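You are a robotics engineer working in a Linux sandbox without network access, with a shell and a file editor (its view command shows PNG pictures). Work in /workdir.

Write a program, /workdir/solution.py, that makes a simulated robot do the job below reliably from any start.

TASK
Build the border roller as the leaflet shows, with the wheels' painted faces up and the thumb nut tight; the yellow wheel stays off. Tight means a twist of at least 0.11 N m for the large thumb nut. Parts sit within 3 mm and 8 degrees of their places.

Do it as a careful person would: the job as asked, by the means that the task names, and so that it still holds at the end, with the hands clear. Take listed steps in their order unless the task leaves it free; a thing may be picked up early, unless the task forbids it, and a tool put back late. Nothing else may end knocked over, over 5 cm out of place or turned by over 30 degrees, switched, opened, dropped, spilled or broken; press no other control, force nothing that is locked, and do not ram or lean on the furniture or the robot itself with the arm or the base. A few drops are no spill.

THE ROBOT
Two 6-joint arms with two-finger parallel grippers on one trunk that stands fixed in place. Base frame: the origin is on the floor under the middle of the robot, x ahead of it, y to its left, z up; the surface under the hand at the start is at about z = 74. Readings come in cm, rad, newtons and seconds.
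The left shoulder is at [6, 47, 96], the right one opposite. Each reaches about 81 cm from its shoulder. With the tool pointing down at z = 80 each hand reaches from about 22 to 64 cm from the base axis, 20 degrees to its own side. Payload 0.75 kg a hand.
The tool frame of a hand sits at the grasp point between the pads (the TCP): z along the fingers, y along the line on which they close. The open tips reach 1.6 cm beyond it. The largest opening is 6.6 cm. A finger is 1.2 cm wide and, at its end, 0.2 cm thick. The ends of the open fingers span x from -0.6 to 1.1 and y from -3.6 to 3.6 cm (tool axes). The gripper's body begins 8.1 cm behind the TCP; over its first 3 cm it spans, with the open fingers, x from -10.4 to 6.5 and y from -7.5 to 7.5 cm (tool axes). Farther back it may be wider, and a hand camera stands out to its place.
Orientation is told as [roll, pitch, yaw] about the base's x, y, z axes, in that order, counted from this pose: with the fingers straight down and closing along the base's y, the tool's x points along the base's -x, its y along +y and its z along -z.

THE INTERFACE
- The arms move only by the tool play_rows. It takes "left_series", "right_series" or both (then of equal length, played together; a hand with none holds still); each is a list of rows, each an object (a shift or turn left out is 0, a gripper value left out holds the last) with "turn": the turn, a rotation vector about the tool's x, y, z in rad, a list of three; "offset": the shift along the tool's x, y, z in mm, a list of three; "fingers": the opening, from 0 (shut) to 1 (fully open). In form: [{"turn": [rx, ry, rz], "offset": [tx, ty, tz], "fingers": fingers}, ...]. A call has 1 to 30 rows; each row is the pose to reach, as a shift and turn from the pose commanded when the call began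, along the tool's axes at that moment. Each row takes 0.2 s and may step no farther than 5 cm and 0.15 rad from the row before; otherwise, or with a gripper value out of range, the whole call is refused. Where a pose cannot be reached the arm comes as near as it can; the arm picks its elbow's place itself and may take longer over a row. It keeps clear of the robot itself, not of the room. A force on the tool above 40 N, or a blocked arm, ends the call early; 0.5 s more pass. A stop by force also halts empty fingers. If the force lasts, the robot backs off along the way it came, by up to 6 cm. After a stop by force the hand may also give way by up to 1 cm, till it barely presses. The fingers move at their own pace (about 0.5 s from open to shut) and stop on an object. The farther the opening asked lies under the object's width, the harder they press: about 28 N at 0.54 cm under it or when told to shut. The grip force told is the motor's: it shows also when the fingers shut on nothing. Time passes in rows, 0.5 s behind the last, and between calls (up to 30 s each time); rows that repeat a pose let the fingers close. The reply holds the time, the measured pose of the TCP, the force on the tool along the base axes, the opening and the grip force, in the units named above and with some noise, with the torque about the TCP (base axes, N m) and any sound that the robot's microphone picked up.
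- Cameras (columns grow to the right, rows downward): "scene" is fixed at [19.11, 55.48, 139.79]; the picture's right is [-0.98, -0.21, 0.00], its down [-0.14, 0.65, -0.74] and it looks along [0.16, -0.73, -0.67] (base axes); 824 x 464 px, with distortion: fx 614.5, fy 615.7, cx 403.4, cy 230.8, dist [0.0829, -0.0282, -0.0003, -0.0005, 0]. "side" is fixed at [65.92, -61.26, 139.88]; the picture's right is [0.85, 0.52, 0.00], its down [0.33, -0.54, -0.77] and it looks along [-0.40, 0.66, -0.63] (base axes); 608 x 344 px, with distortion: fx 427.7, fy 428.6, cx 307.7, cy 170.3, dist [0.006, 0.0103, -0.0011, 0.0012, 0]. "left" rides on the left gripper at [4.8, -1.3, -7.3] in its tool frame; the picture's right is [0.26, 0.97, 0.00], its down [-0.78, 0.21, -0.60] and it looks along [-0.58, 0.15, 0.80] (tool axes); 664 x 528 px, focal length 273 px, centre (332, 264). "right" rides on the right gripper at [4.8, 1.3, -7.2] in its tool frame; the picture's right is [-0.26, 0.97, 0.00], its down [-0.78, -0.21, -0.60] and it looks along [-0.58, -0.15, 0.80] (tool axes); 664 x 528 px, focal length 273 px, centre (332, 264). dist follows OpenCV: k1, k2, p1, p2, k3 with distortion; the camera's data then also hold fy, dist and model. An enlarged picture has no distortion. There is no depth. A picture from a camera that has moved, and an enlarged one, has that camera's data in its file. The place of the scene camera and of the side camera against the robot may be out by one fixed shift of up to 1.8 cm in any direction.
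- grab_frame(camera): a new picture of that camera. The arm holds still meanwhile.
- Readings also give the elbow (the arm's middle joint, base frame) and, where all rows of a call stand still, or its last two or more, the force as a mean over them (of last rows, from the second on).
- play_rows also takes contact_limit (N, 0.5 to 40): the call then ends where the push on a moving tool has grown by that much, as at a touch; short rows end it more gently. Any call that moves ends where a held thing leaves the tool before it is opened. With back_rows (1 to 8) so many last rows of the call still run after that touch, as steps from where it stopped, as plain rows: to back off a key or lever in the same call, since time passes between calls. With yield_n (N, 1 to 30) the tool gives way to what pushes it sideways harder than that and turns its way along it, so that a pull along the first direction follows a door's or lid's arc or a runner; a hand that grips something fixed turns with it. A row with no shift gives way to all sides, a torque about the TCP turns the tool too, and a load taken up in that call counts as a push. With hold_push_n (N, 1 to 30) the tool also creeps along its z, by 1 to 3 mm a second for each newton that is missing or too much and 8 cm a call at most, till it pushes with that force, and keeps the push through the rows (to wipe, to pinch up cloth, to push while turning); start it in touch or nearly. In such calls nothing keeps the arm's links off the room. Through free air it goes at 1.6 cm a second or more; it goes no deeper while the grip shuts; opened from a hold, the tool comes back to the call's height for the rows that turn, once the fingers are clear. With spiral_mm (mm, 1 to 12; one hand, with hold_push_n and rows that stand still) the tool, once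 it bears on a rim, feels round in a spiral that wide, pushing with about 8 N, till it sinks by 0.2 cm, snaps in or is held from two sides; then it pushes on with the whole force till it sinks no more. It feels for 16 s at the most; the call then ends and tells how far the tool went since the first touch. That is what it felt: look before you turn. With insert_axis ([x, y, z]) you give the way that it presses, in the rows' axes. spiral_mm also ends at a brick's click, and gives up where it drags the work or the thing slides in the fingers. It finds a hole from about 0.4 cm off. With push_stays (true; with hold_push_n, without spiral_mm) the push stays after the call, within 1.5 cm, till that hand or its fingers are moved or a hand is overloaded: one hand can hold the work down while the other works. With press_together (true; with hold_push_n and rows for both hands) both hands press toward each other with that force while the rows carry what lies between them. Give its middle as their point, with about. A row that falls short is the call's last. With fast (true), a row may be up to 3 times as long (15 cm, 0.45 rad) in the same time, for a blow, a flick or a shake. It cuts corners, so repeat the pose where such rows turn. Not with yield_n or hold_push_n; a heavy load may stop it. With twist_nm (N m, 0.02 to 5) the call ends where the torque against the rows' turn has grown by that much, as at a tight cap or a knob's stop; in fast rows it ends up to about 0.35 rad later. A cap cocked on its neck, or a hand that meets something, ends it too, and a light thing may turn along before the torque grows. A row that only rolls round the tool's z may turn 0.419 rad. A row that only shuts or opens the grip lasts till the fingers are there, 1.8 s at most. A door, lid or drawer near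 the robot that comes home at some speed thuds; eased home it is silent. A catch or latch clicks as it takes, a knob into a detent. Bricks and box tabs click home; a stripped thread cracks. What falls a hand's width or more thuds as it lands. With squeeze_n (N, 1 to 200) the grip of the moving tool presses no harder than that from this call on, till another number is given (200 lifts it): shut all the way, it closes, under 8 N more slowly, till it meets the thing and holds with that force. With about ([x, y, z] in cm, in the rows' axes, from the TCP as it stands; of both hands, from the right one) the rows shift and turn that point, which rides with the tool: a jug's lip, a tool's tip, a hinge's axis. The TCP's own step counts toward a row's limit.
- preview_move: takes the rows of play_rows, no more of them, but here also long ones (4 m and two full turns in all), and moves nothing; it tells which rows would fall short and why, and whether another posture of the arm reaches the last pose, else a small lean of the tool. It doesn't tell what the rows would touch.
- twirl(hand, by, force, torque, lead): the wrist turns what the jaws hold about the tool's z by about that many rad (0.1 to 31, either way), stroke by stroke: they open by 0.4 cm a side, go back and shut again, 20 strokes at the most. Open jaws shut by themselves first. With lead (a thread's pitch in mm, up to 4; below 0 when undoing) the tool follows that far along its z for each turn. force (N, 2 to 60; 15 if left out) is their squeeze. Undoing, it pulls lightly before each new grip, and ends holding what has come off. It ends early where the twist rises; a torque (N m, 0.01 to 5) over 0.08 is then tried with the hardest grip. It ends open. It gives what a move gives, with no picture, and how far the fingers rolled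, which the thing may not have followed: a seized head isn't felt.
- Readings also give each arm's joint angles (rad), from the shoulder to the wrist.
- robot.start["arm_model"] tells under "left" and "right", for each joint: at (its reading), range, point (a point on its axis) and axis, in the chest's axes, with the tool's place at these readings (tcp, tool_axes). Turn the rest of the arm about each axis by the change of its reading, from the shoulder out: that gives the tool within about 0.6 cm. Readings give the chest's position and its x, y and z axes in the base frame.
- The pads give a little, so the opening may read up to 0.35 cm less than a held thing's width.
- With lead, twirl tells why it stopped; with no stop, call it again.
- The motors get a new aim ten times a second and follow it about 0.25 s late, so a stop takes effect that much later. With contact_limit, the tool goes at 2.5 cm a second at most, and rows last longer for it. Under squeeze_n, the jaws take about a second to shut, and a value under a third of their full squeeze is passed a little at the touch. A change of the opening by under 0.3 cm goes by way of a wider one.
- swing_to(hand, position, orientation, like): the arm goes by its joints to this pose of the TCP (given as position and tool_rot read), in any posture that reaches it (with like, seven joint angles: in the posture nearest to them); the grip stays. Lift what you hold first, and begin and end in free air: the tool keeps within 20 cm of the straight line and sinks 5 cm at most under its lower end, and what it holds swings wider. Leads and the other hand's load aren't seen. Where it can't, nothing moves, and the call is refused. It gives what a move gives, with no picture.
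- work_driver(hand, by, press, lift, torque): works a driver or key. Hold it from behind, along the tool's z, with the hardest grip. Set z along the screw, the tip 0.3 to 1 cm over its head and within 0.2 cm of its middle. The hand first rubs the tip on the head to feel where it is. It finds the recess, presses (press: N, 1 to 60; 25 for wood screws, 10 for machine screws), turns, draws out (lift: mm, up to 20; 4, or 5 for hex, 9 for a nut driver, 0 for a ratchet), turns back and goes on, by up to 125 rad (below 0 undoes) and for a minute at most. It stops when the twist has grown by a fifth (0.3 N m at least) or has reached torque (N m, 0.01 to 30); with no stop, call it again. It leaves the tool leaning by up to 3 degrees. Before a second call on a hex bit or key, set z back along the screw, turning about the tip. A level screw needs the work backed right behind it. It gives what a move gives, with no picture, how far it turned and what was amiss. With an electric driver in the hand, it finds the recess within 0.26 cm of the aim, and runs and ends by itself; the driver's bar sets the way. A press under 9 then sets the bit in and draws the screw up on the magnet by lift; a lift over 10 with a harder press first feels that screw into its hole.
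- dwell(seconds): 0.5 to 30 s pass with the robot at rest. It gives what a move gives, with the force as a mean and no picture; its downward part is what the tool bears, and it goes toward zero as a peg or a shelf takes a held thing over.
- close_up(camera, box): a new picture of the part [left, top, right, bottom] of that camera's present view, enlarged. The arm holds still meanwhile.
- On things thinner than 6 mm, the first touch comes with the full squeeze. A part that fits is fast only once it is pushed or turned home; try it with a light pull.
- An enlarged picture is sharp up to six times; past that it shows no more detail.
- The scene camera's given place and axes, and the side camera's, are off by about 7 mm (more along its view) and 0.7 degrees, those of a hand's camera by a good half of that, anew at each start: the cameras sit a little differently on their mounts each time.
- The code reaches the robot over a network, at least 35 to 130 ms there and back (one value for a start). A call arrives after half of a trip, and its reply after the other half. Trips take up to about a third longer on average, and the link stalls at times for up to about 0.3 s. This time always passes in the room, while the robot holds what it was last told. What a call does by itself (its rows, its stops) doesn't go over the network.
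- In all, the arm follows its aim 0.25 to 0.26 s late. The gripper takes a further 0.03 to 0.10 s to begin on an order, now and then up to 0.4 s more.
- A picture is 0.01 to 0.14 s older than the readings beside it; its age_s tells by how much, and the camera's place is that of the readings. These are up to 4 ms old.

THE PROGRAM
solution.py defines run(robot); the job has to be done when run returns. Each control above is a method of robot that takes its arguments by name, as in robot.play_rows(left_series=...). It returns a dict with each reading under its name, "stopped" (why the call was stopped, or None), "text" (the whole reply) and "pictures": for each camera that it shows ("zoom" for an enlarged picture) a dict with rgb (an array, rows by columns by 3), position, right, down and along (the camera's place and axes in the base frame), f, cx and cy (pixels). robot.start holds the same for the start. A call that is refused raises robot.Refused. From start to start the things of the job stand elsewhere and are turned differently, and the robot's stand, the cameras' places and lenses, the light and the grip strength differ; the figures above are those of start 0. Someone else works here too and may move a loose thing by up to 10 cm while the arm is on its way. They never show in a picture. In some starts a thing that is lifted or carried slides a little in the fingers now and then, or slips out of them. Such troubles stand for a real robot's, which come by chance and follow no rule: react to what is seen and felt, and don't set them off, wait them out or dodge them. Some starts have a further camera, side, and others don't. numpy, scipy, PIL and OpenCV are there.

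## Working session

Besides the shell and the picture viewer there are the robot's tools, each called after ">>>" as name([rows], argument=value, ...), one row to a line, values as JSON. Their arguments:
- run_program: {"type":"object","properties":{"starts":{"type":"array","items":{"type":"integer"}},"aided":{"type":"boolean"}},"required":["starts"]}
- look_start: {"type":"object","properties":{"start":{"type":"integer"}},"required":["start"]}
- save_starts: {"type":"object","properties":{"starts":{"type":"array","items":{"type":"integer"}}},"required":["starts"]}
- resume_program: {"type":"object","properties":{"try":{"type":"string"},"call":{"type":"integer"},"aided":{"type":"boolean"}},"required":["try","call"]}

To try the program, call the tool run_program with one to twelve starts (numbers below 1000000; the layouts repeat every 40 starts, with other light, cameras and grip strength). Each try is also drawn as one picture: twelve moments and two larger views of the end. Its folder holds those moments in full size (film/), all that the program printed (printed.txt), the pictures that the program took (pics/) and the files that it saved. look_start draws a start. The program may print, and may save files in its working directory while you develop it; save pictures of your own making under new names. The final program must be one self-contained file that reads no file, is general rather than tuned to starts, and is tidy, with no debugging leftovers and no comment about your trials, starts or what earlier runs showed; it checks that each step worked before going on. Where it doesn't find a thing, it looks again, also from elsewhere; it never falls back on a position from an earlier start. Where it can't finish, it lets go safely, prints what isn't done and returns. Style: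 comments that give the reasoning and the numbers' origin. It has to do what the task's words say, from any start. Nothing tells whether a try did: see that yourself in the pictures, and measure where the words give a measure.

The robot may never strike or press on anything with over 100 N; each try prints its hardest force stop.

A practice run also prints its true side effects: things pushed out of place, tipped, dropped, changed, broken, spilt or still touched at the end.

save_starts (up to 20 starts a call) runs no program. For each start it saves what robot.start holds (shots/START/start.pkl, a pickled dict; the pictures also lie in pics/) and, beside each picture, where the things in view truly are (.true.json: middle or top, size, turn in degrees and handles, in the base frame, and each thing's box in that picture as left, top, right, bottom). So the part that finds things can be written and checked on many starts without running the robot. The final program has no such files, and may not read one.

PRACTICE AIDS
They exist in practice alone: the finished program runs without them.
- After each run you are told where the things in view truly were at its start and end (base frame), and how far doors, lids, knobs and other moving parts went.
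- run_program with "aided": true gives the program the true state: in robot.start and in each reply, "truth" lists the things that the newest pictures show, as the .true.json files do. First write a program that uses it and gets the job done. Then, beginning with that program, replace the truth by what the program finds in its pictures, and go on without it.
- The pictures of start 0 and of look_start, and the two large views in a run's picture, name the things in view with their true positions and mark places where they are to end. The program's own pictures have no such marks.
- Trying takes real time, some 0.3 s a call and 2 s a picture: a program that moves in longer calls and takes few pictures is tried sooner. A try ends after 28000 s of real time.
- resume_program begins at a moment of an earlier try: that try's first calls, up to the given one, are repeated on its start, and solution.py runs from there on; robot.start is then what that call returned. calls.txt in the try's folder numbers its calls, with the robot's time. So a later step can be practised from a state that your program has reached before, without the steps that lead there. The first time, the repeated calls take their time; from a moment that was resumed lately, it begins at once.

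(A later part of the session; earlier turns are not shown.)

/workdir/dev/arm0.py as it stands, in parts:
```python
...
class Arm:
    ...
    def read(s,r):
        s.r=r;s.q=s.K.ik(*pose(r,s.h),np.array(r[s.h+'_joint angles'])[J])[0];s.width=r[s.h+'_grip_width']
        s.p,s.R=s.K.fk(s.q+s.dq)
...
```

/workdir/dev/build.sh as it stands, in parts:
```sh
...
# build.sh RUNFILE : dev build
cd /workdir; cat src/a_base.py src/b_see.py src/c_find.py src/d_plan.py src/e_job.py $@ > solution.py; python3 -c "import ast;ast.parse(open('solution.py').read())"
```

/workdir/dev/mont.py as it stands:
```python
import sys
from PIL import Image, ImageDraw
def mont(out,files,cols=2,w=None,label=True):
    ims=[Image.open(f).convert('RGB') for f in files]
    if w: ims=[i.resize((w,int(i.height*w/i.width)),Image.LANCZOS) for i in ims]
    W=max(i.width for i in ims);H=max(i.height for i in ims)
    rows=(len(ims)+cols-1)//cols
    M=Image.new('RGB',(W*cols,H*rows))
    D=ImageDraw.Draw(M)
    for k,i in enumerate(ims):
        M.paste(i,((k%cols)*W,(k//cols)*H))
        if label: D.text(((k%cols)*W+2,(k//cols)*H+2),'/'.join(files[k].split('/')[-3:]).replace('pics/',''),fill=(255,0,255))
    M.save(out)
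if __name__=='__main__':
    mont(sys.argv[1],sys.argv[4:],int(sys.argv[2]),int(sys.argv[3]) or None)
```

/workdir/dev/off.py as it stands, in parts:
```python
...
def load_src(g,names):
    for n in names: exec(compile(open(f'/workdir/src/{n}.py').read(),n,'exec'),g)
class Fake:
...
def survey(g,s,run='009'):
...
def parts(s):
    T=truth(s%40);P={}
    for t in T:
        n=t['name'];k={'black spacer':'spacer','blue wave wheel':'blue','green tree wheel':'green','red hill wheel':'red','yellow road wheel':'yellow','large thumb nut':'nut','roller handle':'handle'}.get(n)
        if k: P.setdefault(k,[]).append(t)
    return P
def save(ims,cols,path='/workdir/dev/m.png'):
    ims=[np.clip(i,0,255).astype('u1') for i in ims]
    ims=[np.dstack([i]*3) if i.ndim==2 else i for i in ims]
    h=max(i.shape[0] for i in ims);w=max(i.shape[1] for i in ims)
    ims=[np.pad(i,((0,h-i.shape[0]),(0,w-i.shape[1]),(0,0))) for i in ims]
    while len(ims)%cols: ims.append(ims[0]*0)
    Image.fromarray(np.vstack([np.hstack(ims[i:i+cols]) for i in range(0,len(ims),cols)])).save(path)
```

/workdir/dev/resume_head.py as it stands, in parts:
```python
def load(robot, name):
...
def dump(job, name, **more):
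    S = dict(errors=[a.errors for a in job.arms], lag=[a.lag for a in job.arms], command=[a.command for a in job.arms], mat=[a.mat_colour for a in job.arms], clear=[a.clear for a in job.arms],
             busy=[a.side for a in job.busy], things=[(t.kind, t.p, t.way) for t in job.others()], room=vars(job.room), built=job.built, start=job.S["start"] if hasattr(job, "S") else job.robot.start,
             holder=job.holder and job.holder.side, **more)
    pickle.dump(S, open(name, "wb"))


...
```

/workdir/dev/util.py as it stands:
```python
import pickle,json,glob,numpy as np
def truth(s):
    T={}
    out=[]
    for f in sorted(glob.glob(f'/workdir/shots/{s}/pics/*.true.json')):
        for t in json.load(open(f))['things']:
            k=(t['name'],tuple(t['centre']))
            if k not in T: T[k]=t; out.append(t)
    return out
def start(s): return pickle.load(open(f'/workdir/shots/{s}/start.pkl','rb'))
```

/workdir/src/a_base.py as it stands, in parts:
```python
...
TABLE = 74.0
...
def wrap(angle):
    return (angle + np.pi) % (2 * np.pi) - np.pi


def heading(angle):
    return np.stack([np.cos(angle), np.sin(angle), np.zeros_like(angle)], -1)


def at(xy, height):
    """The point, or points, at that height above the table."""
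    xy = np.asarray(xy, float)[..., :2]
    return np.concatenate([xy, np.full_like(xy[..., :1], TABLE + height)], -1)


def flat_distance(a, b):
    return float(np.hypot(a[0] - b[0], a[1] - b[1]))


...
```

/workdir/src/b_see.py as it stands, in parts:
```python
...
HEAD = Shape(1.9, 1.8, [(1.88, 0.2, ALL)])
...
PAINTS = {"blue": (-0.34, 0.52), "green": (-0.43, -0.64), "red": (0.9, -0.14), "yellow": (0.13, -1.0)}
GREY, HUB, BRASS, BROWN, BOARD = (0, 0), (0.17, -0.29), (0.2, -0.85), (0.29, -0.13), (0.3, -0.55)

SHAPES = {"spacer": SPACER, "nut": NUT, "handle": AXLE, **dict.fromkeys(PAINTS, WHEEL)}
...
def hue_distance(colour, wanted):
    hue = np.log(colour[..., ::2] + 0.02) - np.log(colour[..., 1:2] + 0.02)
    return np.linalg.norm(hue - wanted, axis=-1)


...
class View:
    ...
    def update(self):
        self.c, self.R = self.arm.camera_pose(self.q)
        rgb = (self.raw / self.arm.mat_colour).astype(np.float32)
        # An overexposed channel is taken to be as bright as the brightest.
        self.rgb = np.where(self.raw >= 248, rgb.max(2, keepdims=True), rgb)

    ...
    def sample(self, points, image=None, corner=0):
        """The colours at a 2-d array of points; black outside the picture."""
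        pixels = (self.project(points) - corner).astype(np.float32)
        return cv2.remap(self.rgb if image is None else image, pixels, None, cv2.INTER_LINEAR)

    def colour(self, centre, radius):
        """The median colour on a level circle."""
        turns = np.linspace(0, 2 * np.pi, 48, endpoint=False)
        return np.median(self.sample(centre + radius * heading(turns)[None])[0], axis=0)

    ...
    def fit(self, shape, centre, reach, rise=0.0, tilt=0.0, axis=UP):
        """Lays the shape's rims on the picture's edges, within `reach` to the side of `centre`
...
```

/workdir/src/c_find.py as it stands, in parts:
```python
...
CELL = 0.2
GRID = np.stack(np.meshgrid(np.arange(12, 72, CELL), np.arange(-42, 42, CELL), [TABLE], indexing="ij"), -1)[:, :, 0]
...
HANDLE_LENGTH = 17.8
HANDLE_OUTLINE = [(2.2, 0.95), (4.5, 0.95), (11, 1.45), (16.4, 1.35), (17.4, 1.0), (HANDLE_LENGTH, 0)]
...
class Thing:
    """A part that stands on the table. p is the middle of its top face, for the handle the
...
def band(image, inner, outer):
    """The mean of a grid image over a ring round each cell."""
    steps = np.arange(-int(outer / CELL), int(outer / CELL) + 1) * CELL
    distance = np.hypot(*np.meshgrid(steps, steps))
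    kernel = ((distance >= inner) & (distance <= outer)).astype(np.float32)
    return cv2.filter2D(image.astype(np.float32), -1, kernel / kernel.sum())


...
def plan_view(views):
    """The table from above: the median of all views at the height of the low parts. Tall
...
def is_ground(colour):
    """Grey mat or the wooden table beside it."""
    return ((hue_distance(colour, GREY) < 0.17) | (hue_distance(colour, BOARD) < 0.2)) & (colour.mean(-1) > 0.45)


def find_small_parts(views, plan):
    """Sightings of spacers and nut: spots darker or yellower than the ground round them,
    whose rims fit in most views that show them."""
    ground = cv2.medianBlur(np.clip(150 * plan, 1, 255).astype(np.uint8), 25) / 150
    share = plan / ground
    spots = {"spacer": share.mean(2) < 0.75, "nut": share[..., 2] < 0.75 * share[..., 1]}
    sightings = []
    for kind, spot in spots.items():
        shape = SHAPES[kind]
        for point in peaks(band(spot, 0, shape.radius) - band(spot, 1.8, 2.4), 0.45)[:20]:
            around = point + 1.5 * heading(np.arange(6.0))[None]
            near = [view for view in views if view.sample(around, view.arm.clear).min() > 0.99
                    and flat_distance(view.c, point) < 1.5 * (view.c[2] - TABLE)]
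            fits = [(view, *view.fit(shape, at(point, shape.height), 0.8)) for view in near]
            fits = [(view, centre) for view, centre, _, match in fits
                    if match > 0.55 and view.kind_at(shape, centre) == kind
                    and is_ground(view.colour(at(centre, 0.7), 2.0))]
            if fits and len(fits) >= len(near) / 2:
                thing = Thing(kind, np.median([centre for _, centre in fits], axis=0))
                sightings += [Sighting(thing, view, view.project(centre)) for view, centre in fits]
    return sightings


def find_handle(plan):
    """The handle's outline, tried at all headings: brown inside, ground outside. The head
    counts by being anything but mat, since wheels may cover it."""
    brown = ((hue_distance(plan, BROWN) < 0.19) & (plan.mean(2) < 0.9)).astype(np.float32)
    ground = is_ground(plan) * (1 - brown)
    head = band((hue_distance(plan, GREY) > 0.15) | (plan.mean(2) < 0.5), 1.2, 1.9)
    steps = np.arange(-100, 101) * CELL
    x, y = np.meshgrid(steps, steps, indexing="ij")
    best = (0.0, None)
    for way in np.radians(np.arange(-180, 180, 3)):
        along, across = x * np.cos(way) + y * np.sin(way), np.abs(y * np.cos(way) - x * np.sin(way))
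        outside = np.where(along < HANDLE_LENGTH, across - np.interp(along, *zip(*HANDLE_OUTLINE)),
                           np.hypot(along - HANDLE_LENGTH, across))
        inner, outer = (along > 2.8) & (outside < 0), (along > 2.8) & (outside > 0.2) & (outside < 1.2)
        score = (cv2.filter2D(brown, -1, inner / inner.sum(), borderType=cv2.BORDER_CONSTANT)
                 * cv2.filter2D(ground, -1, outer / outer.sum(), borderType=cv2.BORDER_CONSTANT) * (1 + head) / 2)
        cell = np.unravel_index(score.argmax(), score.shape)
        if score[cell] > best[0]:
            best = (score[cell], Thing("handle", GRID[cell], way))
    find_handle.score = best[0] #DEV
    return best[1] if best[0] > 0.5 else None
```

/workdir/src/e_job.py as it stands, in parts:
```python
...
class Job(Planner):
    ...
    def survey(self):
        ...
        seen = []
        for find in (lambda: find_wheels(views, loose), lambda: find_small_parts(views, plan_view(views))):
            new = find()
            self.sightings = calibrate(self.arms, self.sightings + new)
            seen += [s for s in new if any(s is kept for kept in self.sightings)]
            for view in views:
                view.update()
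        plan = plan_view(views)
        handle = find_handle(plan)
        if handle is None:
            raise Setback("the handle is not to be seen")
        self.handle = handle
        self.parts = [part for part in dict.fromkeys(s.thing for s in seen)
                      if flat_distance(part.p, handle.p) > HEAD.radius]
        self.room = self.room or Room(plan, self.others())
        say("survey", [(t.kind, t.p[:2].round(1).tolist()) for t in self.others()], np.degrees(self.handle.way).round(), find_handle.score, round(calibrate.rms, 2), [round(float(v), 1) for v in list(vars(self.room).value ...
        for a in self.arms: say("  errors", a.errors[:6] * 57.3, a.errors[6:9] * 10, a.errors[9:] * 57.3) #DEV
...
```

```bash
cd /workdir; cat >> dev/off.py <<'E'
def resurvey(g,run,n=1,quiet=True):
    """replays survey n of a run folder up to the plan view"""
    g['say']=(lambda *a:None) if quiet else print
    st,out=pickle.load(open(f'/workdir/runs/{run}/survey{n}.pkl','rb'))
    arms={h:g['Arm'](Fake(st),h) for h in('left','right')}
    import re
    L=[l for l in open(f'/workdir/runs/{run}/dev.txt') if 'errors' in l][2*n-2:2*n]
    for a,l in zip(arms.values(),L):
        v=np.array(re.findall(r'-?\d+\.\d*',l.split('errors')[1]),float);a.errors=np.r_[v[:6]/57.3,v[6:9]/10,v[9:]/57.3]
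    views=[]
    for h,q,p in out:
        arms[h].q=q;views.append(g['View'](p,arms[h]))
    for a in arms.values(): g['learn_camera'](a,[v for v in views if v.arm is a])
    for v in views: v.update()
    return arms,views
E
cd dev; python3 - <<'E'
from off import *
load_src(globals(),['a_base','b_see','c_find','d_plan'])
ims=[]
for run,n in(('020_start5',1),('020_start25',2)):
    arms,views=resurvey(globals(),run,n);plan=plan_view(views)
    brown = ((hue_distance(plan, BROWN) < 0.19) & (plan.mean(2) < 0.9))
    f=lambda a:cv2.resize(a[::-1,::-1].astype('f4'),None,fx=1.8,fy=1.8)
    ims+=[f(plan*170),f(np.dstack([brown,is_ground(plan),0*brown])*255)]
save(ims,2)
E
```

```text
(no output)
```

View /workdir/dev/m.png

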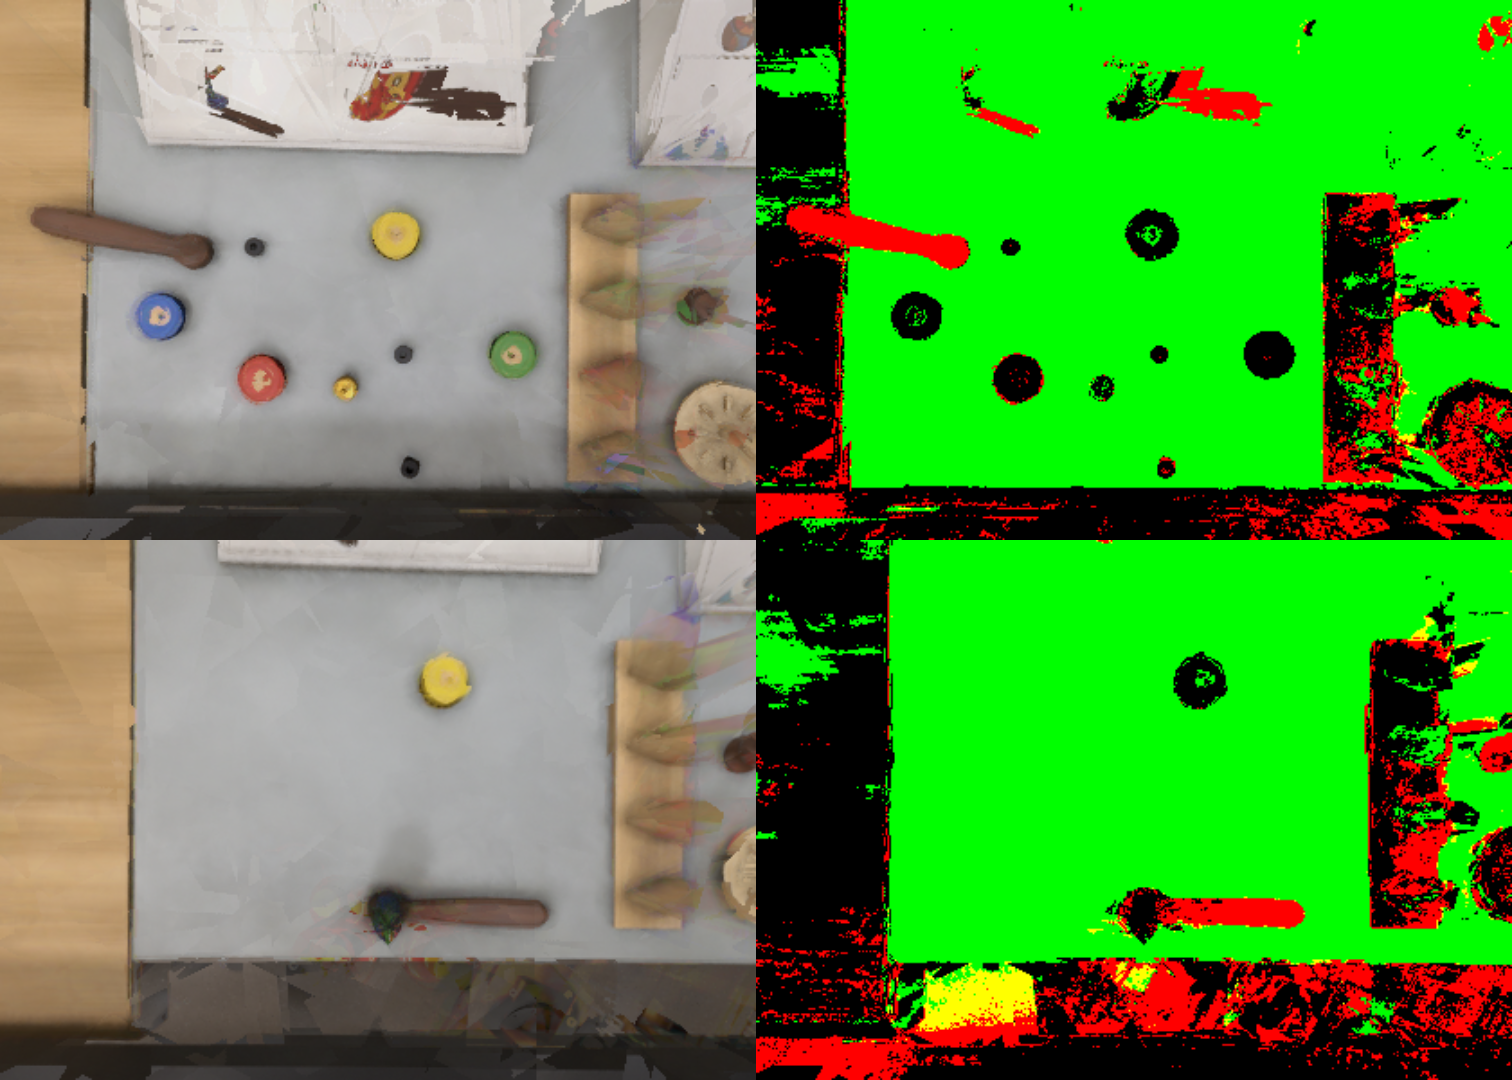

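```bash
cd /workdir/dev; cat > t17.py <<'E'
from off import *
import os,re
load_src(globals(),['a_base','b_see','c_find','d_plan'])
P={}
for f in sorted(glob.glob('/workdir/runs/0[12]*/survey[0-9].pkl')):
    run=f.split('/')[-2];n=int(f[-5])
    if n>3: continue
    try: arms,views=resurvey(globals(),run,n)
    except Exception as e: print(run,n,e);continue
    P[run,n]=plan_view(views).astype('f2')
pickle.dump(P,open('plans.pkl','wb'));print(len(P))
for k,p in P.items():
    if k[1]==1:
        w=p[100:250,405:415].reshape(-1,3).astype('f4');w=np.median(w,0);print(k,np.log(w[::2]+.02)-np.log(w[1]+.02),w.mean())
E
python3 t17.py; du -sh ../runs; df -h /workdir | tail -1
```

```text
41
('017_start0', 1) [ 0.2  -0.34] 0.97298175
('017_start27', 1) [ 0.2  -0.33] 0.93115234
('017_start31', 1) [ 0.21 -0.32] 0.9506836
('017_start35', 1) [ 0.2  -0.34] 0.87565106
('017_start4', 1) [ 0.2  -0.35] 0.9354655
('017_start9', 1) [ 0.21 -0.34] 0.91829425
('020_start11', 1) [ 0.2  -0.33] 0.9539388
('020_start21', 1) [ 0.2  -0.33] 0.8795573
('020_start25', 1) [ 0.21 -0.34] 0.88704425
('020_start27', 1) [ 0.2  -0.34] 0.93066406
('020_start30', 1) [ 0.21 -0.33] 0.92244464
('020_start33', 1) [ 0.2  -0.33] 0.93440753
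('020_start35', 1) [ 0.19 -0.34] 0.8769531
('020_start36', 1) [ 0.2  -0.33] 0.9190267
('020_start37', 1) [ 0.2  -0.33] 0.90861005
('020_start38', 1) [ 0.2  -0.34] 0.8918457
('020_start49', 1) [ 0.2  -0.33] 0.91276044
('020_start5', 1) [ 0.21 -0.33] 0.8982747
3.3G	../runs
/dev/vda        252G  5.0G   77G   7% /
```

```bash
cd /workdir; python3 - <<'E'
def sub(f,a,b,n=1):
    s=open(f).read(); assert s.count(a)>=1,(f,a); assert n!=1 or s.count(a)==1,(f,a,s.count(a)); open(f,'w').write(s.replace(a,b))
B='src/b_see.py';C='src/c_find.py'
sub(B,'GREY, HUB, BRASS, BROWN, BOARD = (0, 0), (0.17, -0.29), (0.2, -0.85), (0.29, -0.13), (0.3, -0.55)\n','''GREY, HUB, BRASS = (0, 0), (0.17, -0.29), (0.2, -0.85)
BROWN, WOOD, BOARD = (0.29, -0.13), (0.2, -0.33), (0.3, -0.55)    # handle, bare table, drying board
''')
sub(C,'(hue_distance(colour, BOARD) < 0.2)) & (colour.mean(-1) > 0.45)','(hue_distance(colour, WOOD) < 0.17)) & (colour.mean(-1) > 0.45)')
sub(C,'''    counts by being anything but mat, since wheels may cover it."""
    brown = ((hue_distance(plan, BROWN) < 0.19) & (plan.mean(2) < 0.9)).astype(np.float32)
    ground = is_ground(plan) * (1 - brown)
    head = band((hue_distance(plan, GREY) > 0.15) | (plan.mean(2) < 0.5), 1.2, 1.9)
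''','''    counts by being anything but ground, since wheels may cover it."""
    brown = ((hue_distance(plan, BROWN) < 0.19) & (plan.mean(2) < 0.75)).astype(np.float32)
    ground = is_ground(plan) * (1 - brown)
    head = band(1 - ground, 1.2, 1.9)
''')
sub(C,'''    best = (0.0, None)
''','''    best = (0.0, None)
    find_handle.all = [] #DEV
''')
sub(C,'''        if score[cell] > best[0]:
''','''        find_handle.all.append((score[cell], way)) #DEV
        if score[cell] > best[0]:
''')
E
cd dev; cat > t18.py <<'E'
from off import *
load_src(globals(),['a_base','b_see','c_find','d_plan'])
P=pickle.load(open('plans.pkl','rb'))
for k,p in P.items():
    h=find_handle(p.astype('f4'));A=np.array(find_handle.all)
    if h is None: print(k,'none',A[:,0].max());continue
    rev=A[np.abs(wrap(A[:,1]-h.way))>0.5,0].max()
    t=parts(int(k[0].split('start')[1]))['handle'][0];w=np.radians(t['yaw'])
    print(k,h.p[:2].round(1),np.degrees(h.way).round(),round(A[:,0].max(),2),round(rev,2),(np.array(t['centre'])-7.95*heading(w))[:2] if k[1]==1 else '',t['yaw'] if k[1]==1 else '')
E
python3 t18.py
```

```text
('017_start0', 1) [38.  -2.4] -156.0 0.87 0.74 [37.26 -2.57] -156.0
('017_start0', 2) [30.4 -2.6] -63.0 0.93 0.53  
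('017_start0', 3) [30.4 -2.6] -63.0 0.91 0.45  
('017_start27', 1) [34.6  3.8] 90.0 0.89 0.72 [34.26  4.05] 89.0
('017_start27', 2) [22.   1.8] 45.0 0.88 0.46  
('017_start27', 3) [22.   1.8] 45.0 0.9 0.43  
('017_start31', 1) [34.6 -2.4] -102.0 0.94 0.72 [34.82 -2.3 ] -101.0
('017_start35', 1) [58.  -3.2] 81.0 0.62 0.59 [57.42 -4.03] 80.0
('017_start35', 2) [57.4 -3.2] 78.0 0.68 0.64  
('017_start35', 3) [57.8 -3.2] 81.0 0.68 0.66  
('017_start4', 1) [ 48.4 -10.2] -168.0 0.8 0.67 [48.25 -9.91] -167.0
('017_start4', 2) [43.2 -6.2] -144.0 0.82 0.67  
('017_start4', 3) [30.4  1.8] -81.0 0.89 0.51  
('017_start9', 1) [57.2 11.4] 177.0 0.89 0.72 [57.15 11.82] 178.0
('017_start9', 2) [33.8 -0.6] 60.0 0.89 0.44  
('020_start11', 1) [53.2  8.2] -180.0 0.81 0.68 [53.35  8.04] -179.0
('020_start11', 2) [34.4 -0.2] 63.0 0.89 0.43  
('020_start21', 1) [46.8  3.6] -171.0 0.81 0.69 [45.83  3.68] -170.0
('020_start25', 1) [49.   0.4] -165.0 0.88 0.73 [48.88  0.66] -165.0
('020_start25', 2) [31.2 -1.4] -93.0 0.84 0.38  
('020_start25', 3) [32.4 -1.4] -96.0 0.85 0.41  
('020_start27', 1) [34.6  3.8] 90.0 0.88 0.7 [34.26  4.05] 89.0
('020_start27', 2) [25.8  2. ] 60.0 0.89 0.46  
('020_start30', 1) [48.4  3.8] 168.0 0.87 0.72 [48.65  4.01] 167.0
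('020_start33', 1) [43.   8.6] -90.0 0.87 0.71 [42.84  8.65] -91.0
('020_start33', 2) [30.  1.] -90.0 0.83 0.38  
('020_start35', 1) [58.  -3.2] 81.0 0.63 0.57 [57.42 -4.03] 80.0
('020_start35', 2) [31.  -2.2] -42.0 0.94 0.42  
('020_start36', 1) [35.6  5.4] -126.0 0.9 0.73 [35.77  5.33] -126.0
('020_start36', 2) [28.2  4. ] -93.0 0.8 0.69  
('020_start36', 3) [27.   1.8] -81.0 0.9 0.43  
('020_start37', 1) [52.2 14.4] -144.0 0.86 0.74 [52.81 14.56] -145.0
('020_start37', 2) [34.2 -0.6] 99.0 0.93 0.47  
('020_start38', 1) [42.  17.2] -90.0 0.92 0.7 [41.2  17.95] -90.0
('020_start38', 2) [25.8  2.4] -81.0 0.81 0.55  
('020_start38', 3) [26.4  2.6] -84.0 0.87 0.5  
('020_start49', 1) [57.2 11.2] 177.0 0.86 0.72 [57.15 11.82] 178.0
('020_start49', 2) [34.   0.4] 57.0 0.94 0.42  
('020_start5', 1) [44.2 21. ] 78.0 0.77 0.7 [43.75 20.32] 78.0
('020_start5', 2) [44.2 20.6] 78.0 0.84 0.73  
('020_start5', 3) [44.2 20.6] 78.0 0.84 0.74  
```

```bash
cd /workdir; python3 - <<'E'
C='src/c_find.py'
s=open(C).read()
a=s.index('def find_handle(plan):')
s=s[:a]+'''def find_handle(views, plan):
    """The handle's outline, tried at all headings: brown inside, ground outside. The head
    counts by being anything but ground, since wheels may cover it."""
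    brown = ((hue_distance(plan, BROWN) < 0.19) & (plan.mean(2) < 0.75)).astype(np.float32)
    ground = is_ground(plan) * (1 - brown)
    head = band(1 - ground, 1.2, 1.9)
    steps = np.arange(-100, 101) * CELL
    x, y = np.meshgrid(steps, steps, indexing="ij")
    scores = {}
    for way in np.radians(np.arange(-180, 180, 3)):
        along, across = x * np.cos(way) + y * np.sin(way), np.abs(y * np.cos(way) - x * np.sin(way))
        outside = np.where(along < HANDLE_LENGTH, across - np.interp(along, *zip(*HANDLE_OUTLINE)),
                           np.hypot(along - HANDLE_LENGTH, across))
        inner, outer = (along > 2.8) & (outside < 0), (along > 2.8) & (outside > 0.2) & (outside < 1.2)
        score = (cv2.filter2D(brown, -1, inner / inner.sum(), borderType=cv2.BORDER_CONSTANT)
                 * cv2.filter2D(ground, -1, outer / outer.sum(), borderType=cv2.BORDER_CONSTANT) * (1 + head) / 2)
        cell = np.unravel_index(score.argmax(), score.shape)
        scores[Thing("handle", GRID[cell], way)] = score[cell]

    def support(handle):
        """The outline fits nearly as well end for end, but the head's rim does not."""
        top = at(handle.p, HEAD.height)
        matches = sorted(view.fit(HEAD, top, 1.5)[2] for view in showing(views, top, 2.5))
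        find_handle.all.append((round(float(scores[handle]), 2), np.round(matches, 2))) #DEV
        return scores[handle] + np.mean(matches[-3:] or [0])

    find_handle.all = [] #DEV
    best = max(scores, key=scores.get)
    find_handle.score = scores[best] #DEV
    turned = max((handle for handle in scores if np.cos(handle.way - best.way) < 0), key=scores.get)
    return max(best, turned, key=support) if scores[best] > 0.45 else None
'''
s=s.replace('''            around = point + 1.5 * heading(np.arange(6.0))[None]
            near = [view for view in views if view.sample(around, view.arm.clear).min() > 0.99
                    and flat_distance(view.c, point) < 1.5 * (view.c[2] - TABLE)]
''','''            near = showing(views, point, 1.5)
''')
s=s.replace('''def find_small_parts(views, plan):
''','''def showing(views, point, radius):
    """The views that have the ground round that point clear of the fingers, and not too aslant."""
    around = point + radius * heading(np.arange(6.0))[None]
    return [view for view in views if view.sample(around, view.arm.clear).min() > 0.99
            and flat_distance(view.c, point) < 1.5 * (view.c[2] - TABLE)]


def find_small_parts(views, plan):
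''')
open(C,'w').write(s)
E
sed -i 's/handle = find_handle(plan)/handle = find_handle(views, plan)/' src/e_job.py
cd dev; cat > t18.py <<'E'
from off import *
load_src(globals(),['a_base','b_see','c_find','d_plan'])
P=pickle.load(open('plans.pkl','rb'))
for k,p in P.items():
    if k[1]>1 and k[0][-2:] not in ('35','t5','25'): continue
    arms,views=resurvey(globals(),*k)
    h=find_handle(views,p.astype('f4'))
    print(k,h.p[:2].round(1),np.degrees(h.way).round(),*[(a,b[-4:].tolist()) for a,b in find_handle.all])
E
python3 t18.py; cd ..; grep -h "  work" runs/020_start{27,35,36,33,37,25,49,30,11,21}/dev.txt runs/017_start{0,4,9,27,31}/dev.txt | awk '{print $NF}' | sort -n | uniq -c | tr '\n' ';'
```

```text
('017_start0', 1) [38.  -2.4] -156.0 (0.87, [0.57, 0.58, 0.58, 0.61]) (0.74, [0.16, 0.17, 0.23])
('017_start27', 1) [34.6  3.8] 90.0 (0.89, [0.57, 0.57, 0.58, 0.6]) (0.72, [0.34, 0.4, 0.4, 0.41])
('017_start31', 1) [34.6 -2.4] -102.0 (0.94, [0.59, 0.59, 0.61, 0.62]) (0.72, [0.33, 0.34, 0.4, 0.4])
('017_start35', 1) [58.  -3.2] 81.0 (0.62, [0.56, 0.57, 0.58, 0.6]) (0.59, [0.45, 0.45, 0.45, 0.51])
('017_start35', 2) [57.4 -3.2] 78.0 (0.68, [0.54, 0.58, 0.59, 0.61]) (0.64, [0.24, 0.47, 0.48, 0.5])
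('017_start35', 3) [57.8 -3.2] 81.0 (0.68, [0.58, 0.58, 0.6, 0.61]) (0.66, [0.25, 0.47, 0.47, 0.52])
('017_start4', 1) [ 48.4 -10.2] -168.0 (0.8, [0.61, 0.61, 0.62, 0.69]) (0.67, [0.43, 0.46, 0.47, 0.49])
('017_start9', 1) [57.2 11.4] 177.0 (0.89, [0.57, 0.57, 0.59, 0.6]) (0.72, [0.39, 0.4, 0.41, 0.42])
('020_start11', 1) [53.2  8.2] -180.0 (0.81, [0.59, 0.61, 0.61, 0.63]) (0.68, [0.44, 0.44, 0.46, 0.48])
('020_start21', 1) [46.8  3.6] -171.0 (0.81, [0.57, 0.6, 0.6, 0.65]) (0.69, [0.32, 0.32, 0.4, 0.42])
('020_start25', 1) [49.   0.4] -165.0 (0.88, [0.59, 0.6, 0.61, 0.64]) (0.73, [0.43, 0.48, 0.48, 0.5])
('020_start25', 2) [31.2 -1.4] -93.0 (0.84, [0.38, 0.39, 0.39, 0.46]) (0.38, [0.24, 0.28, 0.32, 0.33])
('020_start25', 3) [32.4 -1.4] -96.0 (0.85, [0.38, 0.38, 0.39, 0.44]) (0.41, [0.19, 0.24, 0.26, 0.37])
('020_start27', 1) [34.6  3.8] 90.0 (0.88, [0.57, 0.57, 0.57, 0.62]) (0.7, [0.37, 0.39, 0.39, 0.4])
('020_start30', 1) [48.4  3.8] 168.0 (0.87, [0.6, 0.62, 0.63, 0.63]) (0.72, [0.43, 0.44, 0.47, 0.48])
('020_start33', 1) [43.   8.6] -90.0 (0.87, [0.59, 0.6, 0.66, 0.7]) (0.71, [0.36, 0.36, 0.42, 0.42])
('020_start35', 1) [58.  -3.2] 81.0 (0.63, [0.58, 0.59, 0.6, 0.6]) (0.57, [0.44, 0.45, 0.46, 0.51])
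('020_start35', 2) [31.  -2.2] -42.0 (0.94, [0.37, 0.38, 0.4, 0.41]) (0.42, [0.4, 0.41, 0.48, 0.51])
('020_start36', 1) [35.6  5.4] -126.0 (0.9, [0.57, 0.59, 0.6, 0.6]) (0.73, [0.35, 0.37, 0.41, 0.41])
('020_start37', 1) [52.2 14.4] -144.0 (0.86, [0.58, 0.59, 0.62, 0.63]) (0.74, [0.39, 0.47, 0.52, 0.52])
('020_start38', 1) [42.  17.2] -90.0 (0.92, [0.56, 0.58, 0.6, 0.67]) (0.7, [0.37, 0.37, 0.41, 0.45])
('020_start49', 1) [57.2 11.2] 177.0 (0.86, [0.57, 0.59, 0.6, 0.62]) (0.72, [0.41, 0.41, 0.42, 0.44])
('020_start5', 1) [44.2 21. ] 78.0 (0.77, [0.56, 0.56, 0.58, 0.67]) (0.7, [0.23, 0.27, 0.32, 0.37])
('020_start5', 2) [44.2 20.6] 78.0 (0.84, [0.57, 0.57, 0.65, 0.65]) (0.73, [0.28, 0.29, 0.4, 0.43])
('020_start5', 3) [44.2 20.6] 78.0 (0.84, [0.59, 0.63, 0.66, 0.67]) (0.74, [0.32, 0.42])
      1 0.5;      1 0.51;      2 0.53;      3 0.54;      4 0.55;      7 0.56;      4 0.57;      4 0.58;      3 0.59;      2 0.6;      3 0.61;      2 0.63;      1 0.64;      4 0.65;      1 0.66;      1 0.67;      1 0.68;      2 0.69;      6 0.7;     13 0.71;      6 0.72;      1 0.73;      4 0.74;      6 0.75;      3 0.76;      2 0.77;      2 0.78;      3 0.79;      4 0.8;      7 0.81;      4 0.82;      2 0.84;      4 0.85;      5 0.86;      4 0.87;      5 0.88;      3 0.89;
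```

```bash
cd /workdir; for s in 35 36 37 25 33 11; do echo == $s; grep -B4 "SETBACK" runs/020_start$s/dev.txt | cut -c1-200; grep TWIST runs/020_start$s/dev.txt; done
```

```text
== 35
[482]    moved [ 0.43  0.31 -0.03]
[483]    roll t=489.7 q7 -2.598->2.596 of 2.600 M [0.34, -0.06, -0.01] F [13.3, -17.4, 2.7] w 0.0 25.6  []
[491]    roll t=494.4 q7 2.595->-2.594 of -2.600 M [0.31, 0.21, -0.08] F [-7.4, 0.0, 4.6] w 3.85 0.0  []
[491]   nut [-1.22  5.79  1.4 ] 0.08
[491] SETBACK the nut is not on the axle
[636]   TWIST 0.37 [0.0, 0.0, 0.16, 0.14, -0.03, 0.06, 0.04, 0.07, 0.18, 0.26, 0.37, 0.42]
== 36
[74]   work [1.86 1.54] 0.58
[76]   work [-0.06 -0.13] 0.57
[80]   closed 0.7 [-0.61 -1.53 -3.28]
[84] STOPPED stopped in row 9 (left hand): the held thing left the tool; the commanded pose is now the measured one [26.25  1.77 84.35] 0.0 [2.7, -5.4, 0.8]
[84] SETBACK the left arm was stopped: stopped in row 9 (left hand): the held thing left the tool; the commanded pose is now the measured one
--
[620]    roll t=622.3 q7 -2.564->-2.526 of -2.510 M [0.29, -0.06, 0.2] F [1.3, -3.4, 0.4] w 2.3 32.9  []
[620]    roll t=623.2 q7 -2.526->-2.518 of -2.480 M [-0.17, 0.12, 0.45] F [-0.9, 2.1, 0.4] w 2.3 33.0  []
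[624]   TWIST 0.2 [0.0, 0.0, 0.2, 0.28, 0.2, 0.45]
[626]   nut [ 6.66 -6.01 10.  ] 0.37
[626] SETBACK the nut is not on the axle
[624]   TWIST 0.2 [0.0, 0.0, 0.2, 0.28, 0.2, 0.45]
[756]   TWIST 0.29 [0.0, 0.0, 0.29, 0.58]
== 37
[484]   nut [ 0.54 -7.54  0.08] 0.83
[489]    moved [-0.57  1.08  0.75]
[490]    roll t=494.7 q7 -2.596->-0.198 of 2.600 M [-0.03, -0.04, -0.14] F [-0.2, 0.3, -0.5] w 2.29 10.6 stopped in row 10 (right hand): the torque grew by the amount asked; t []
[502]   nut [ 3.25 -5.36  9.6 ] 0.35
[502] SETBACK the nut is not on the axle
[635]   TWIST 0.29 [0.0, 0.0, 0.05, 0.05, 0.08, 0.07, 0.17, 0.19, 0.29, 0.34]
== 25
[474]    roll t=477.3 q7 2.593->-2.598 of -2.600 M [-0.16, -0.04, 0.0] F [-0.4, 0.6, -0.8] w 4.14 0.0  []
[474]   nut [ 2.09  2.33 -1.06] 0.83
[479]    roll t=482.3 q7 -2.598->-0.051 of 2.600 M [-0.02, 0.02, -0.03] F [1.3, -2.1, 1.7] w 1.96 7.2 stopped in row 10 (left hand): the torque grew by the amount asked; th []
[490]   nut [ 2.07 -5.97  5.69] 0.21
[490] SETBACK the nut is not on the axle
--
[588]   nut [-3.4   2.26 -1.14] 0.83
[590]    roll t=598.7 q7 -2.602->2.590 of 2.600 M [-0.16, -0.13, 0.11] F [-6.2, 25.5, 3.1] w 0.01 0.1  []
[600]    roll t=603.3 q7 2.596->-2.582 of -2.600 M [0.2, 0.18, -0.29] F [-7.5, -4.4, -0.2] w 4.0 0.0  []
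[600]   nut [-8.04  0.93  0.52] 0.06
[600] SETBACK the nut is not on the axle
[739]   TWIST 0.24 [0.0, 0.0, 0.26, 0.24, 0.28, 0.24, 0.25, 0.24]
== 33
[261]   find spacer [-1.91  0.12] 0.86 spacer
[265]   find spacer [0.11 0.52] 0.88 spacer
[270]   closed 1.75 [0.6  1.39 1.56]
[272]   in hand [-0.53  3.72 -6.29] [-1.75  2.01  1.34] 0.48 at [0.17 0.28 0.64] w 1.75
[272] SETBACK the part does not sit well in the fingers
[650]   TWIST 0.29 [0.0, 0.0, 0.22, 0.29, 0.28, 0.29, 0.36]
== 11
[414]    roll t=421.0 q7 -2.593->2.597 of 2.600 M [0.02, 0.01, 0.03] F [2.0, 1.2, 0.7] w 2.23 9.8  []
[422]    roll t=425.6 q7 2.598->-2.594 of -2.600 M [-0.27, 0.06, -0.02] F [3.2, 7.0, 2.0] w 4.05 0.1  []
[422]   nut [-1.25 -0.64  3.54] 0.85
[427]    moved [-0.32 -0.45 -1.13]
[428] SETBACK the fingers did not close on the part
[618]   TWIST 0.31 [0.0, 0.0, 0.31, 0.36]
```

```bash
cd /workdir; cat > dev/pic.py <<'E'
"""pic.py RUN T0 T1 : the pictures taken between these times"""
import sys,glob
run,t0,t1=sys.argv[1],float(sys.argv[2]),float(sys.argv[3])
for l in open(f'/workdir/runs/{run}/calls.txt'):
    w=l.split()
    if w[0].isdigit() and t0<=float(w[1])<=t1 and w[3] in('close_up','grab_frame'):
        print(*glob.glob(f'/workdir/runs/{run}/pics/{int(w[0]):03d}_*.png'))
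E
python3 - <<'E'
import pickle,numpy as np
np.set_printoptions(precision=3,suppress=True,linewidth=200)
for s,a,b in ((11,420,430),(35,478,497),(25,586,606)):
  LOG,V,F=pickle.load(open(f'runs/020_start{s}/log.pkl','rb'));print(s)
  for l in LOG:
    if a<l[5]<b: print(l[0],l[2],l[3]-l[2],l[4],l[5],l[6],l[7])
E
python3 dev/mont.py dev/m.png 4 400 $(python3 dev/pic.py 020_start35 476 496) $(python3 dev/pic.py 020_start25 588 605) $(python3 dev/pic.py 020_start25 485 495) $(python3 dev/pic.py 020_start37 500 505)  $(python3 dev/pic.py 020_start11 422 428) $(python3 dev/pic.py 020_start33 264 273) $(python3 dev/pic.py 020_start36 625 631)
```

```text
11
right [1.012 0.782 1.037 0.03  1.351 2.598] [-0.001 -0.022 -0.003  0.002 -0.004  0.001] 3 422.2 [-5.0, -8.4, -2.2] 4.05
right [ 1.013  0.78   1.048  0.031  1.344 -2.586] [ 0.    -0.037 -0.     0.005  0.003 -0.002] 2 426.8 [8.7, 12.6, -1.8] 4.05
right [ 1.013  0.781  1.048  0.032  1.346 -2.588] [ 0.    -0.021 -0.007  0.001 -0.003  0.001] 3 428.0 [-5.4, -8.8, -1.9] 3.15
right [ 1.013  0.781  1.047  0.034  1.348 -2.588] [-0.    -0.021 -0.006 -0.001 -0.005  0.001] 3 429.4 [-1.4, -0.7, 0.7] 4.98
35
left [1.106 0.783 1.053 0.066 1.298 2.601] [ 0.003 -0.009 -0.002 -0.001 -0.002 -0.   ] 2 482.0 [-4.8, 13.4, 0.5] 4.1
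left [1.106 0.783 1.053 0.067 1.296 2.598] [ 0.    -0.026 -0.009 -0.001  0.003  0.001] 3 483.3 [-2.4, 7.5, -3.0] 2.54
left [ 1.087  0.782  1.047  0.05   1.288 -2.595] [ 0.008 -0.026 -0.006  0.007 -0.002 -0.002] 3 490.9 [4.6, -4.4, 0.6] 4.02
left [1.124 0.78  1.048 0.084 1.308 2.602] [-0.029 -0.025 -0.007 -0.027 -0.022 -0.002] 3 496.2 [-13.3, 4.5, 5.4] 5.41
25
left [ 1.105  0.773  1.074 -0.044  1.31   2.642] [ 0.002 -0.006 -0.006  0.003  0.001 -0.005] 2 586.7 [3.2, -5.6, 4.1] 4.1
left [ 1.106  0.774  1.073 -0.044  1.31   2.642] [-0.001 -0.019 -0.012  0.001  0.002 -0.003] 3 587.9 [-3.0, 6.2, -0.9] 4.1
left [ 1.105  0.774  1.071 -0.041  1.313  2.602] [-0.    -0.018 -0.011 -0.002 -0.002  0.002] 3 590.4 [-3.5, 7.3, -1.0] 2.6
left [ 1.061  0.772  1.068 -0.084  1.349 -2.596] [ 0.022 -0.016 -0.014  0.023 -0.014  0.004] 3 599.9 [-5.9, 25.7, 2.0] 3.85
left [ 1.112  0.772  1.056 -0.035  1.328  2.588] [-0.029 -0.016 -0.002 -0.026  0.006  0.012] 3 605.0 [-5.2, -6.8, 3.1] 5.71
```

View /workdir/dev/m.png

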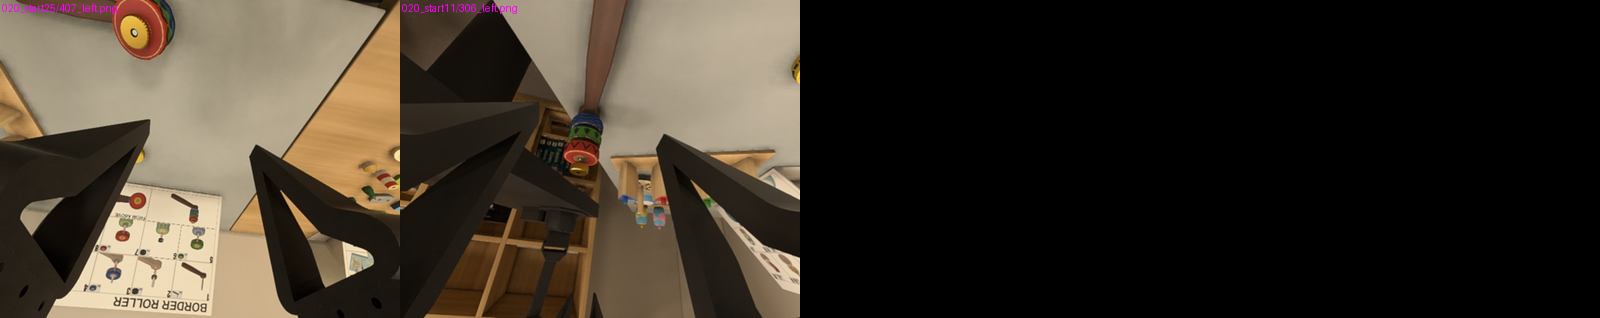

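```bash
cd /workdir; cat > dev/pic.py <<'E'
"""pic.py RUN T0 T1 : the pictures taken between these times"""
import sys,glob
run,t0,t1=sys.argv[1],float(sys.argv[2]),float(sys.argv[3])
pics=sorted((p for p in glob.glob(f'/workdir/runs/{run}/pics/*.png') if '/000_' not in p),key=lambda p:int(p.split('/')[-1].split('_')[0]))
T=[float(w[1]) for w in (l.split() for l in open(f'/workdir/runs/{run}/calls.txt')) if w[0].isdigit() and w[3] in('close_up','grab_frame')]
if len(T)!=len(pics): print('count differs',len(T),len(pics),file=sys.stderr)
print(*[p for p,t in zip(pics,T) if t0<=t<=t1])
E
grep -A14 SCREW runs/020_start35/dev.txt | cut -c1-170;  grep -A14 SCREW runs/020_start25/dev.txt | cut -c1-170
python3 dev/mont.py dev/m.png 4 400 $(python3 dev/pic.py 020_start35 476 496) $(python3 dev/pic.py 020_start25 588 605) $(python3 dev/pic.py 020_start25 485 495) $(python3 dev/pic.py 020_start37 500 505)  $(python3 dev/pic.py 020_start11 422 428) $(python3 dev/pic.py 020_start33 264 273) $(python3 dev/pic.py 020_start36 625 631)
```

```text
[367] SCREW left [   1.61 2465.16]
[367] HOLD right -28.0
[371]   way ...........................#######################............................... -1.0
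[378]   closed 2.68 [0.56 0.21 1.63]
[384]   nut [-2.73 -0.67  5.51] 0.87
[390]    roll t=391.0 q7 -2.597->-2.597 of -2.600 M [-0.01, -0.09, -0.01] F [-4.3, 7.9, -0.1] w 4.1 0.1  []
[390]   nut [-2.91 -0.07  4.7 ] 0.85
[392]    moved [ 0.29  0.11 -0.07]
[394]    roll t=398.5 q7 -2.593->2.590 of 2.600 M [0.19, -0.02, 0.04] F [0.3, 0.5, -0.1] w 2.27 10.0  []
[400]    roll t=403.4 q7 2.594->-2.595 of -2.600 M [0.13, 0.13, -0.02] F [-0.9, 2.8, -0.3] w 4.08 0.1  []
[400]   nut [-1.9   0.76  3.91] 0.82
[405]    moved [ 0.18  0.18 -0.15]
[407]    roll t=411.9 q7 -2.593->2.592 of 2.600 M [0.19, -0.08, 0.04] F [3.3, -5.3, 2.0] w 2.44 9.2  []
[413]    roll t=416.6 q7 2.596->-2.593 of -2.600 M [0.08, 0.0, -0.06] F [2.4, -5.5, 1.5] w 4.13 0.1  []
[413]   nut [-1.73  1.91  3.46] 0.83
--
[567] SCREW left [   2.54 2510.69]
[567] HOLD right -28.0
[583]   way .............................#######################............................. -1.0371373961294077e-16
[590]   closed 2.7 [0.61 0.38 0.66]
[597]   nut [-4.53  1.15 -0.54] 0.86
[602]    roll t=603.4 q7 -2.604->-2.604 of -2.600 M [0.17, 0.14, 0.02] F [4.1, -9.7, 2.2] w 4.06 0.1  []
[602]   nut [-4.72  1.52 -1.35] 0.81
[605]    moved [ 0.92 -1.09  2.  ]
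[606]    moved [ 0.05  0.72 -0.57]
[607]    roll t=608.2 q7 -2.603->-2.368 of 2.600 M [0.12, 0.12, -0.13] F [4.4, -8.9, 1.7] w 2.29 8.4 stopped in row 3 (left hand): the torque grew by the amount asked; th
[612]   nut [-3.7   2.83 -0.76] 0.92
[618]    roll t=618.8 q7 -2.594->-2.600 of -2.600 M [0.21, 0.19, -0.03] F [0.4, 0.6, 0.9] w 4.08 0.1  []
[618]   nut [-3.95  3.6  -0.99] 0.81
[620]    moved [ 0.45  0.18 -1.76]
[621]    moved [-0.2   0.98 -4.98]
[371] SCREW left [   2.34 2413.83]
[371] HOLD right 20.0
[377]   way ..............................#######################............................ 0.5000000000000001
[384]   closed 2.7 [ 1.38  1.52 -0.29]
[391]   nut [-0.09 -0.85  5.04] 0.88
[396]    roll t=397.1 q7 -2.641->-2.600 of -2.600 M [-0.07, -0.08, -0.01] F [-0.8, 1.1, -0.9] w 4.15 0.0  []
[396]   nut [-0.19 -0.63  4.9 ] 0.86
[400]    roll t=404.3 q7 -2.599->2.595 of 2.600 M [0.21, 0.15, 0.07] F [4.4, -9.4, 8.2] w 2.45 9.7  []
[406]    roll t=408.9 q7 2.596->-2.600 of -2.600 M [-0.1, 0.01, -0.01] F [-5.6, 10.9, -1.0] w 4.14 0.0  []
[406]   nut [ 0.57 -0.29  3.89] 0.87
[410]    roll t=414.8 q7 -2.602->2.597 of 2.600 M [-0.26, -0.19, 0.0] F [-9.6, 16.1, 0.0] w 2.28 9.7  []
[416]    roll t=419.4 q7 2.597->-2.596 of -2.600 M [0.27, 0.02, -0.02] F [4.7, -10.6, 1.5] w 4.09 0.0  []
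[416]   nut [0.93 0.55 3.28] 0.86
[421]    moved [ 0.5  -0.11 -0.32]
[422]    roll t=426.3 q7 -2.597->2.594 of 2.600 M [-0.09, -0.17, 0.02] F [-1.8, 2.5, 1.1] w 2.44 10.0  []
--
[558] SCREW left [   4.75 2430.64]
[558] HOLD right 20.0
[569]   way .............................#######################............................. -1.0371373961294077e-16
[576]   closed 2.66 [-0.43  0.11 -0.07]
[583]   nut [-3.8   2.2  -0.61] 0.91
[588]    roll t=588.9 q7 -2.642->-2.607 of -2.600 M [-0.1, -0.13, 0.0] F [-4.6, 8.2, -1.3] w 4.1 0.0  []
[588]   nut [-3.4   2.26 -1.14] 0.83
[590]    roll t=598.7 q7 -2.602->2.590 of 2.600 M [-0.16, -0.13, 0.11] F [-6.2, 25.5, 3.1] w 0.01 0.1  []
[600]    roll t=603.3 q7 2.596->-2.582 of -2.600 M [0.2, 0.18, -0.29] F [-7.5, -4.4, -0.2] w 4.0 0.0  []
[600]   nut [-8.04  0.93  0.52] 0.06
[600] SETBACK the nut is not on the axle
[680] survey [('yellow', [55.9, -7.3]), ('handle', [32.4, -1.4])] -96.0 0.8429172 0.3 [63.0, -25.2, 26.6, 25.4]
[680]   errors [-0.68  0.13 -0.38  2.6  -0.47 -2.33] [ 4.26 -2.57 -1.28] [-0.02 -0.01  0.05]
[680]   errors [-0.75 -0.51  0.38  1.07 -0.11 -0.35] [-5.66 -1.61  9.36] [ 0.31 -0.03 -0.03]
[680] SCREW left [   6.07 2424.23]
[680] HOLD right 20.0
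[695]   way ............................########################............................. -0.24999999999999994
[701]   closed 2.69 [2.05 2.04 0.79]
[708]   nut [-1.27  1.66 -0.63] 0.88
[713]    roll t=714.2 q7 -2.638->-2.607 of -2.600 M [-0.02, 0.04, 0.02] F [2.2, -5.6, -0.3] w 4.12 0.0  []
[713]   nut [-1.15  1.93 -1.23] 0.8
[716]    moved [-0.41  1.44 -0.53]
[717]    roll t=718.4 q7 -2.600->-1.939 of 2.600 M [0.25, 0.14, -0.03] F [6.1, -11.2, 3.6] w 2.44 11.6 stopped in row 3 (left hand): the torque grew by the amount asked; 
[723]   nut [-0.97  1.49 -0.77] 0.88
[728]    roll t=729.4 q7 -2.638->-2.603 of -2.600 M [-0.24, -0.02, 0.05] F [-0.3, 2.2, -0.7] w 4.11 0.0  []
[728]   nut [-0.92  2.04 -1.17] 0.84
[731]    moved [1.36 0.77 0.38]
[732]    roll t=732.9 q7 -2.602->-2.585 of -2.570 M [-0.21, -0.02, 0.26] F [-4.1, 5.7, -0.4] w 2.37 33.0  []
[732]    roll t=733.8 q7 -2.585->-2.560 of -2.540 M [-0.29, -0.02, 0.24] F [-4.1, 6.6, 0.1] w 2.37 33.2  []
```

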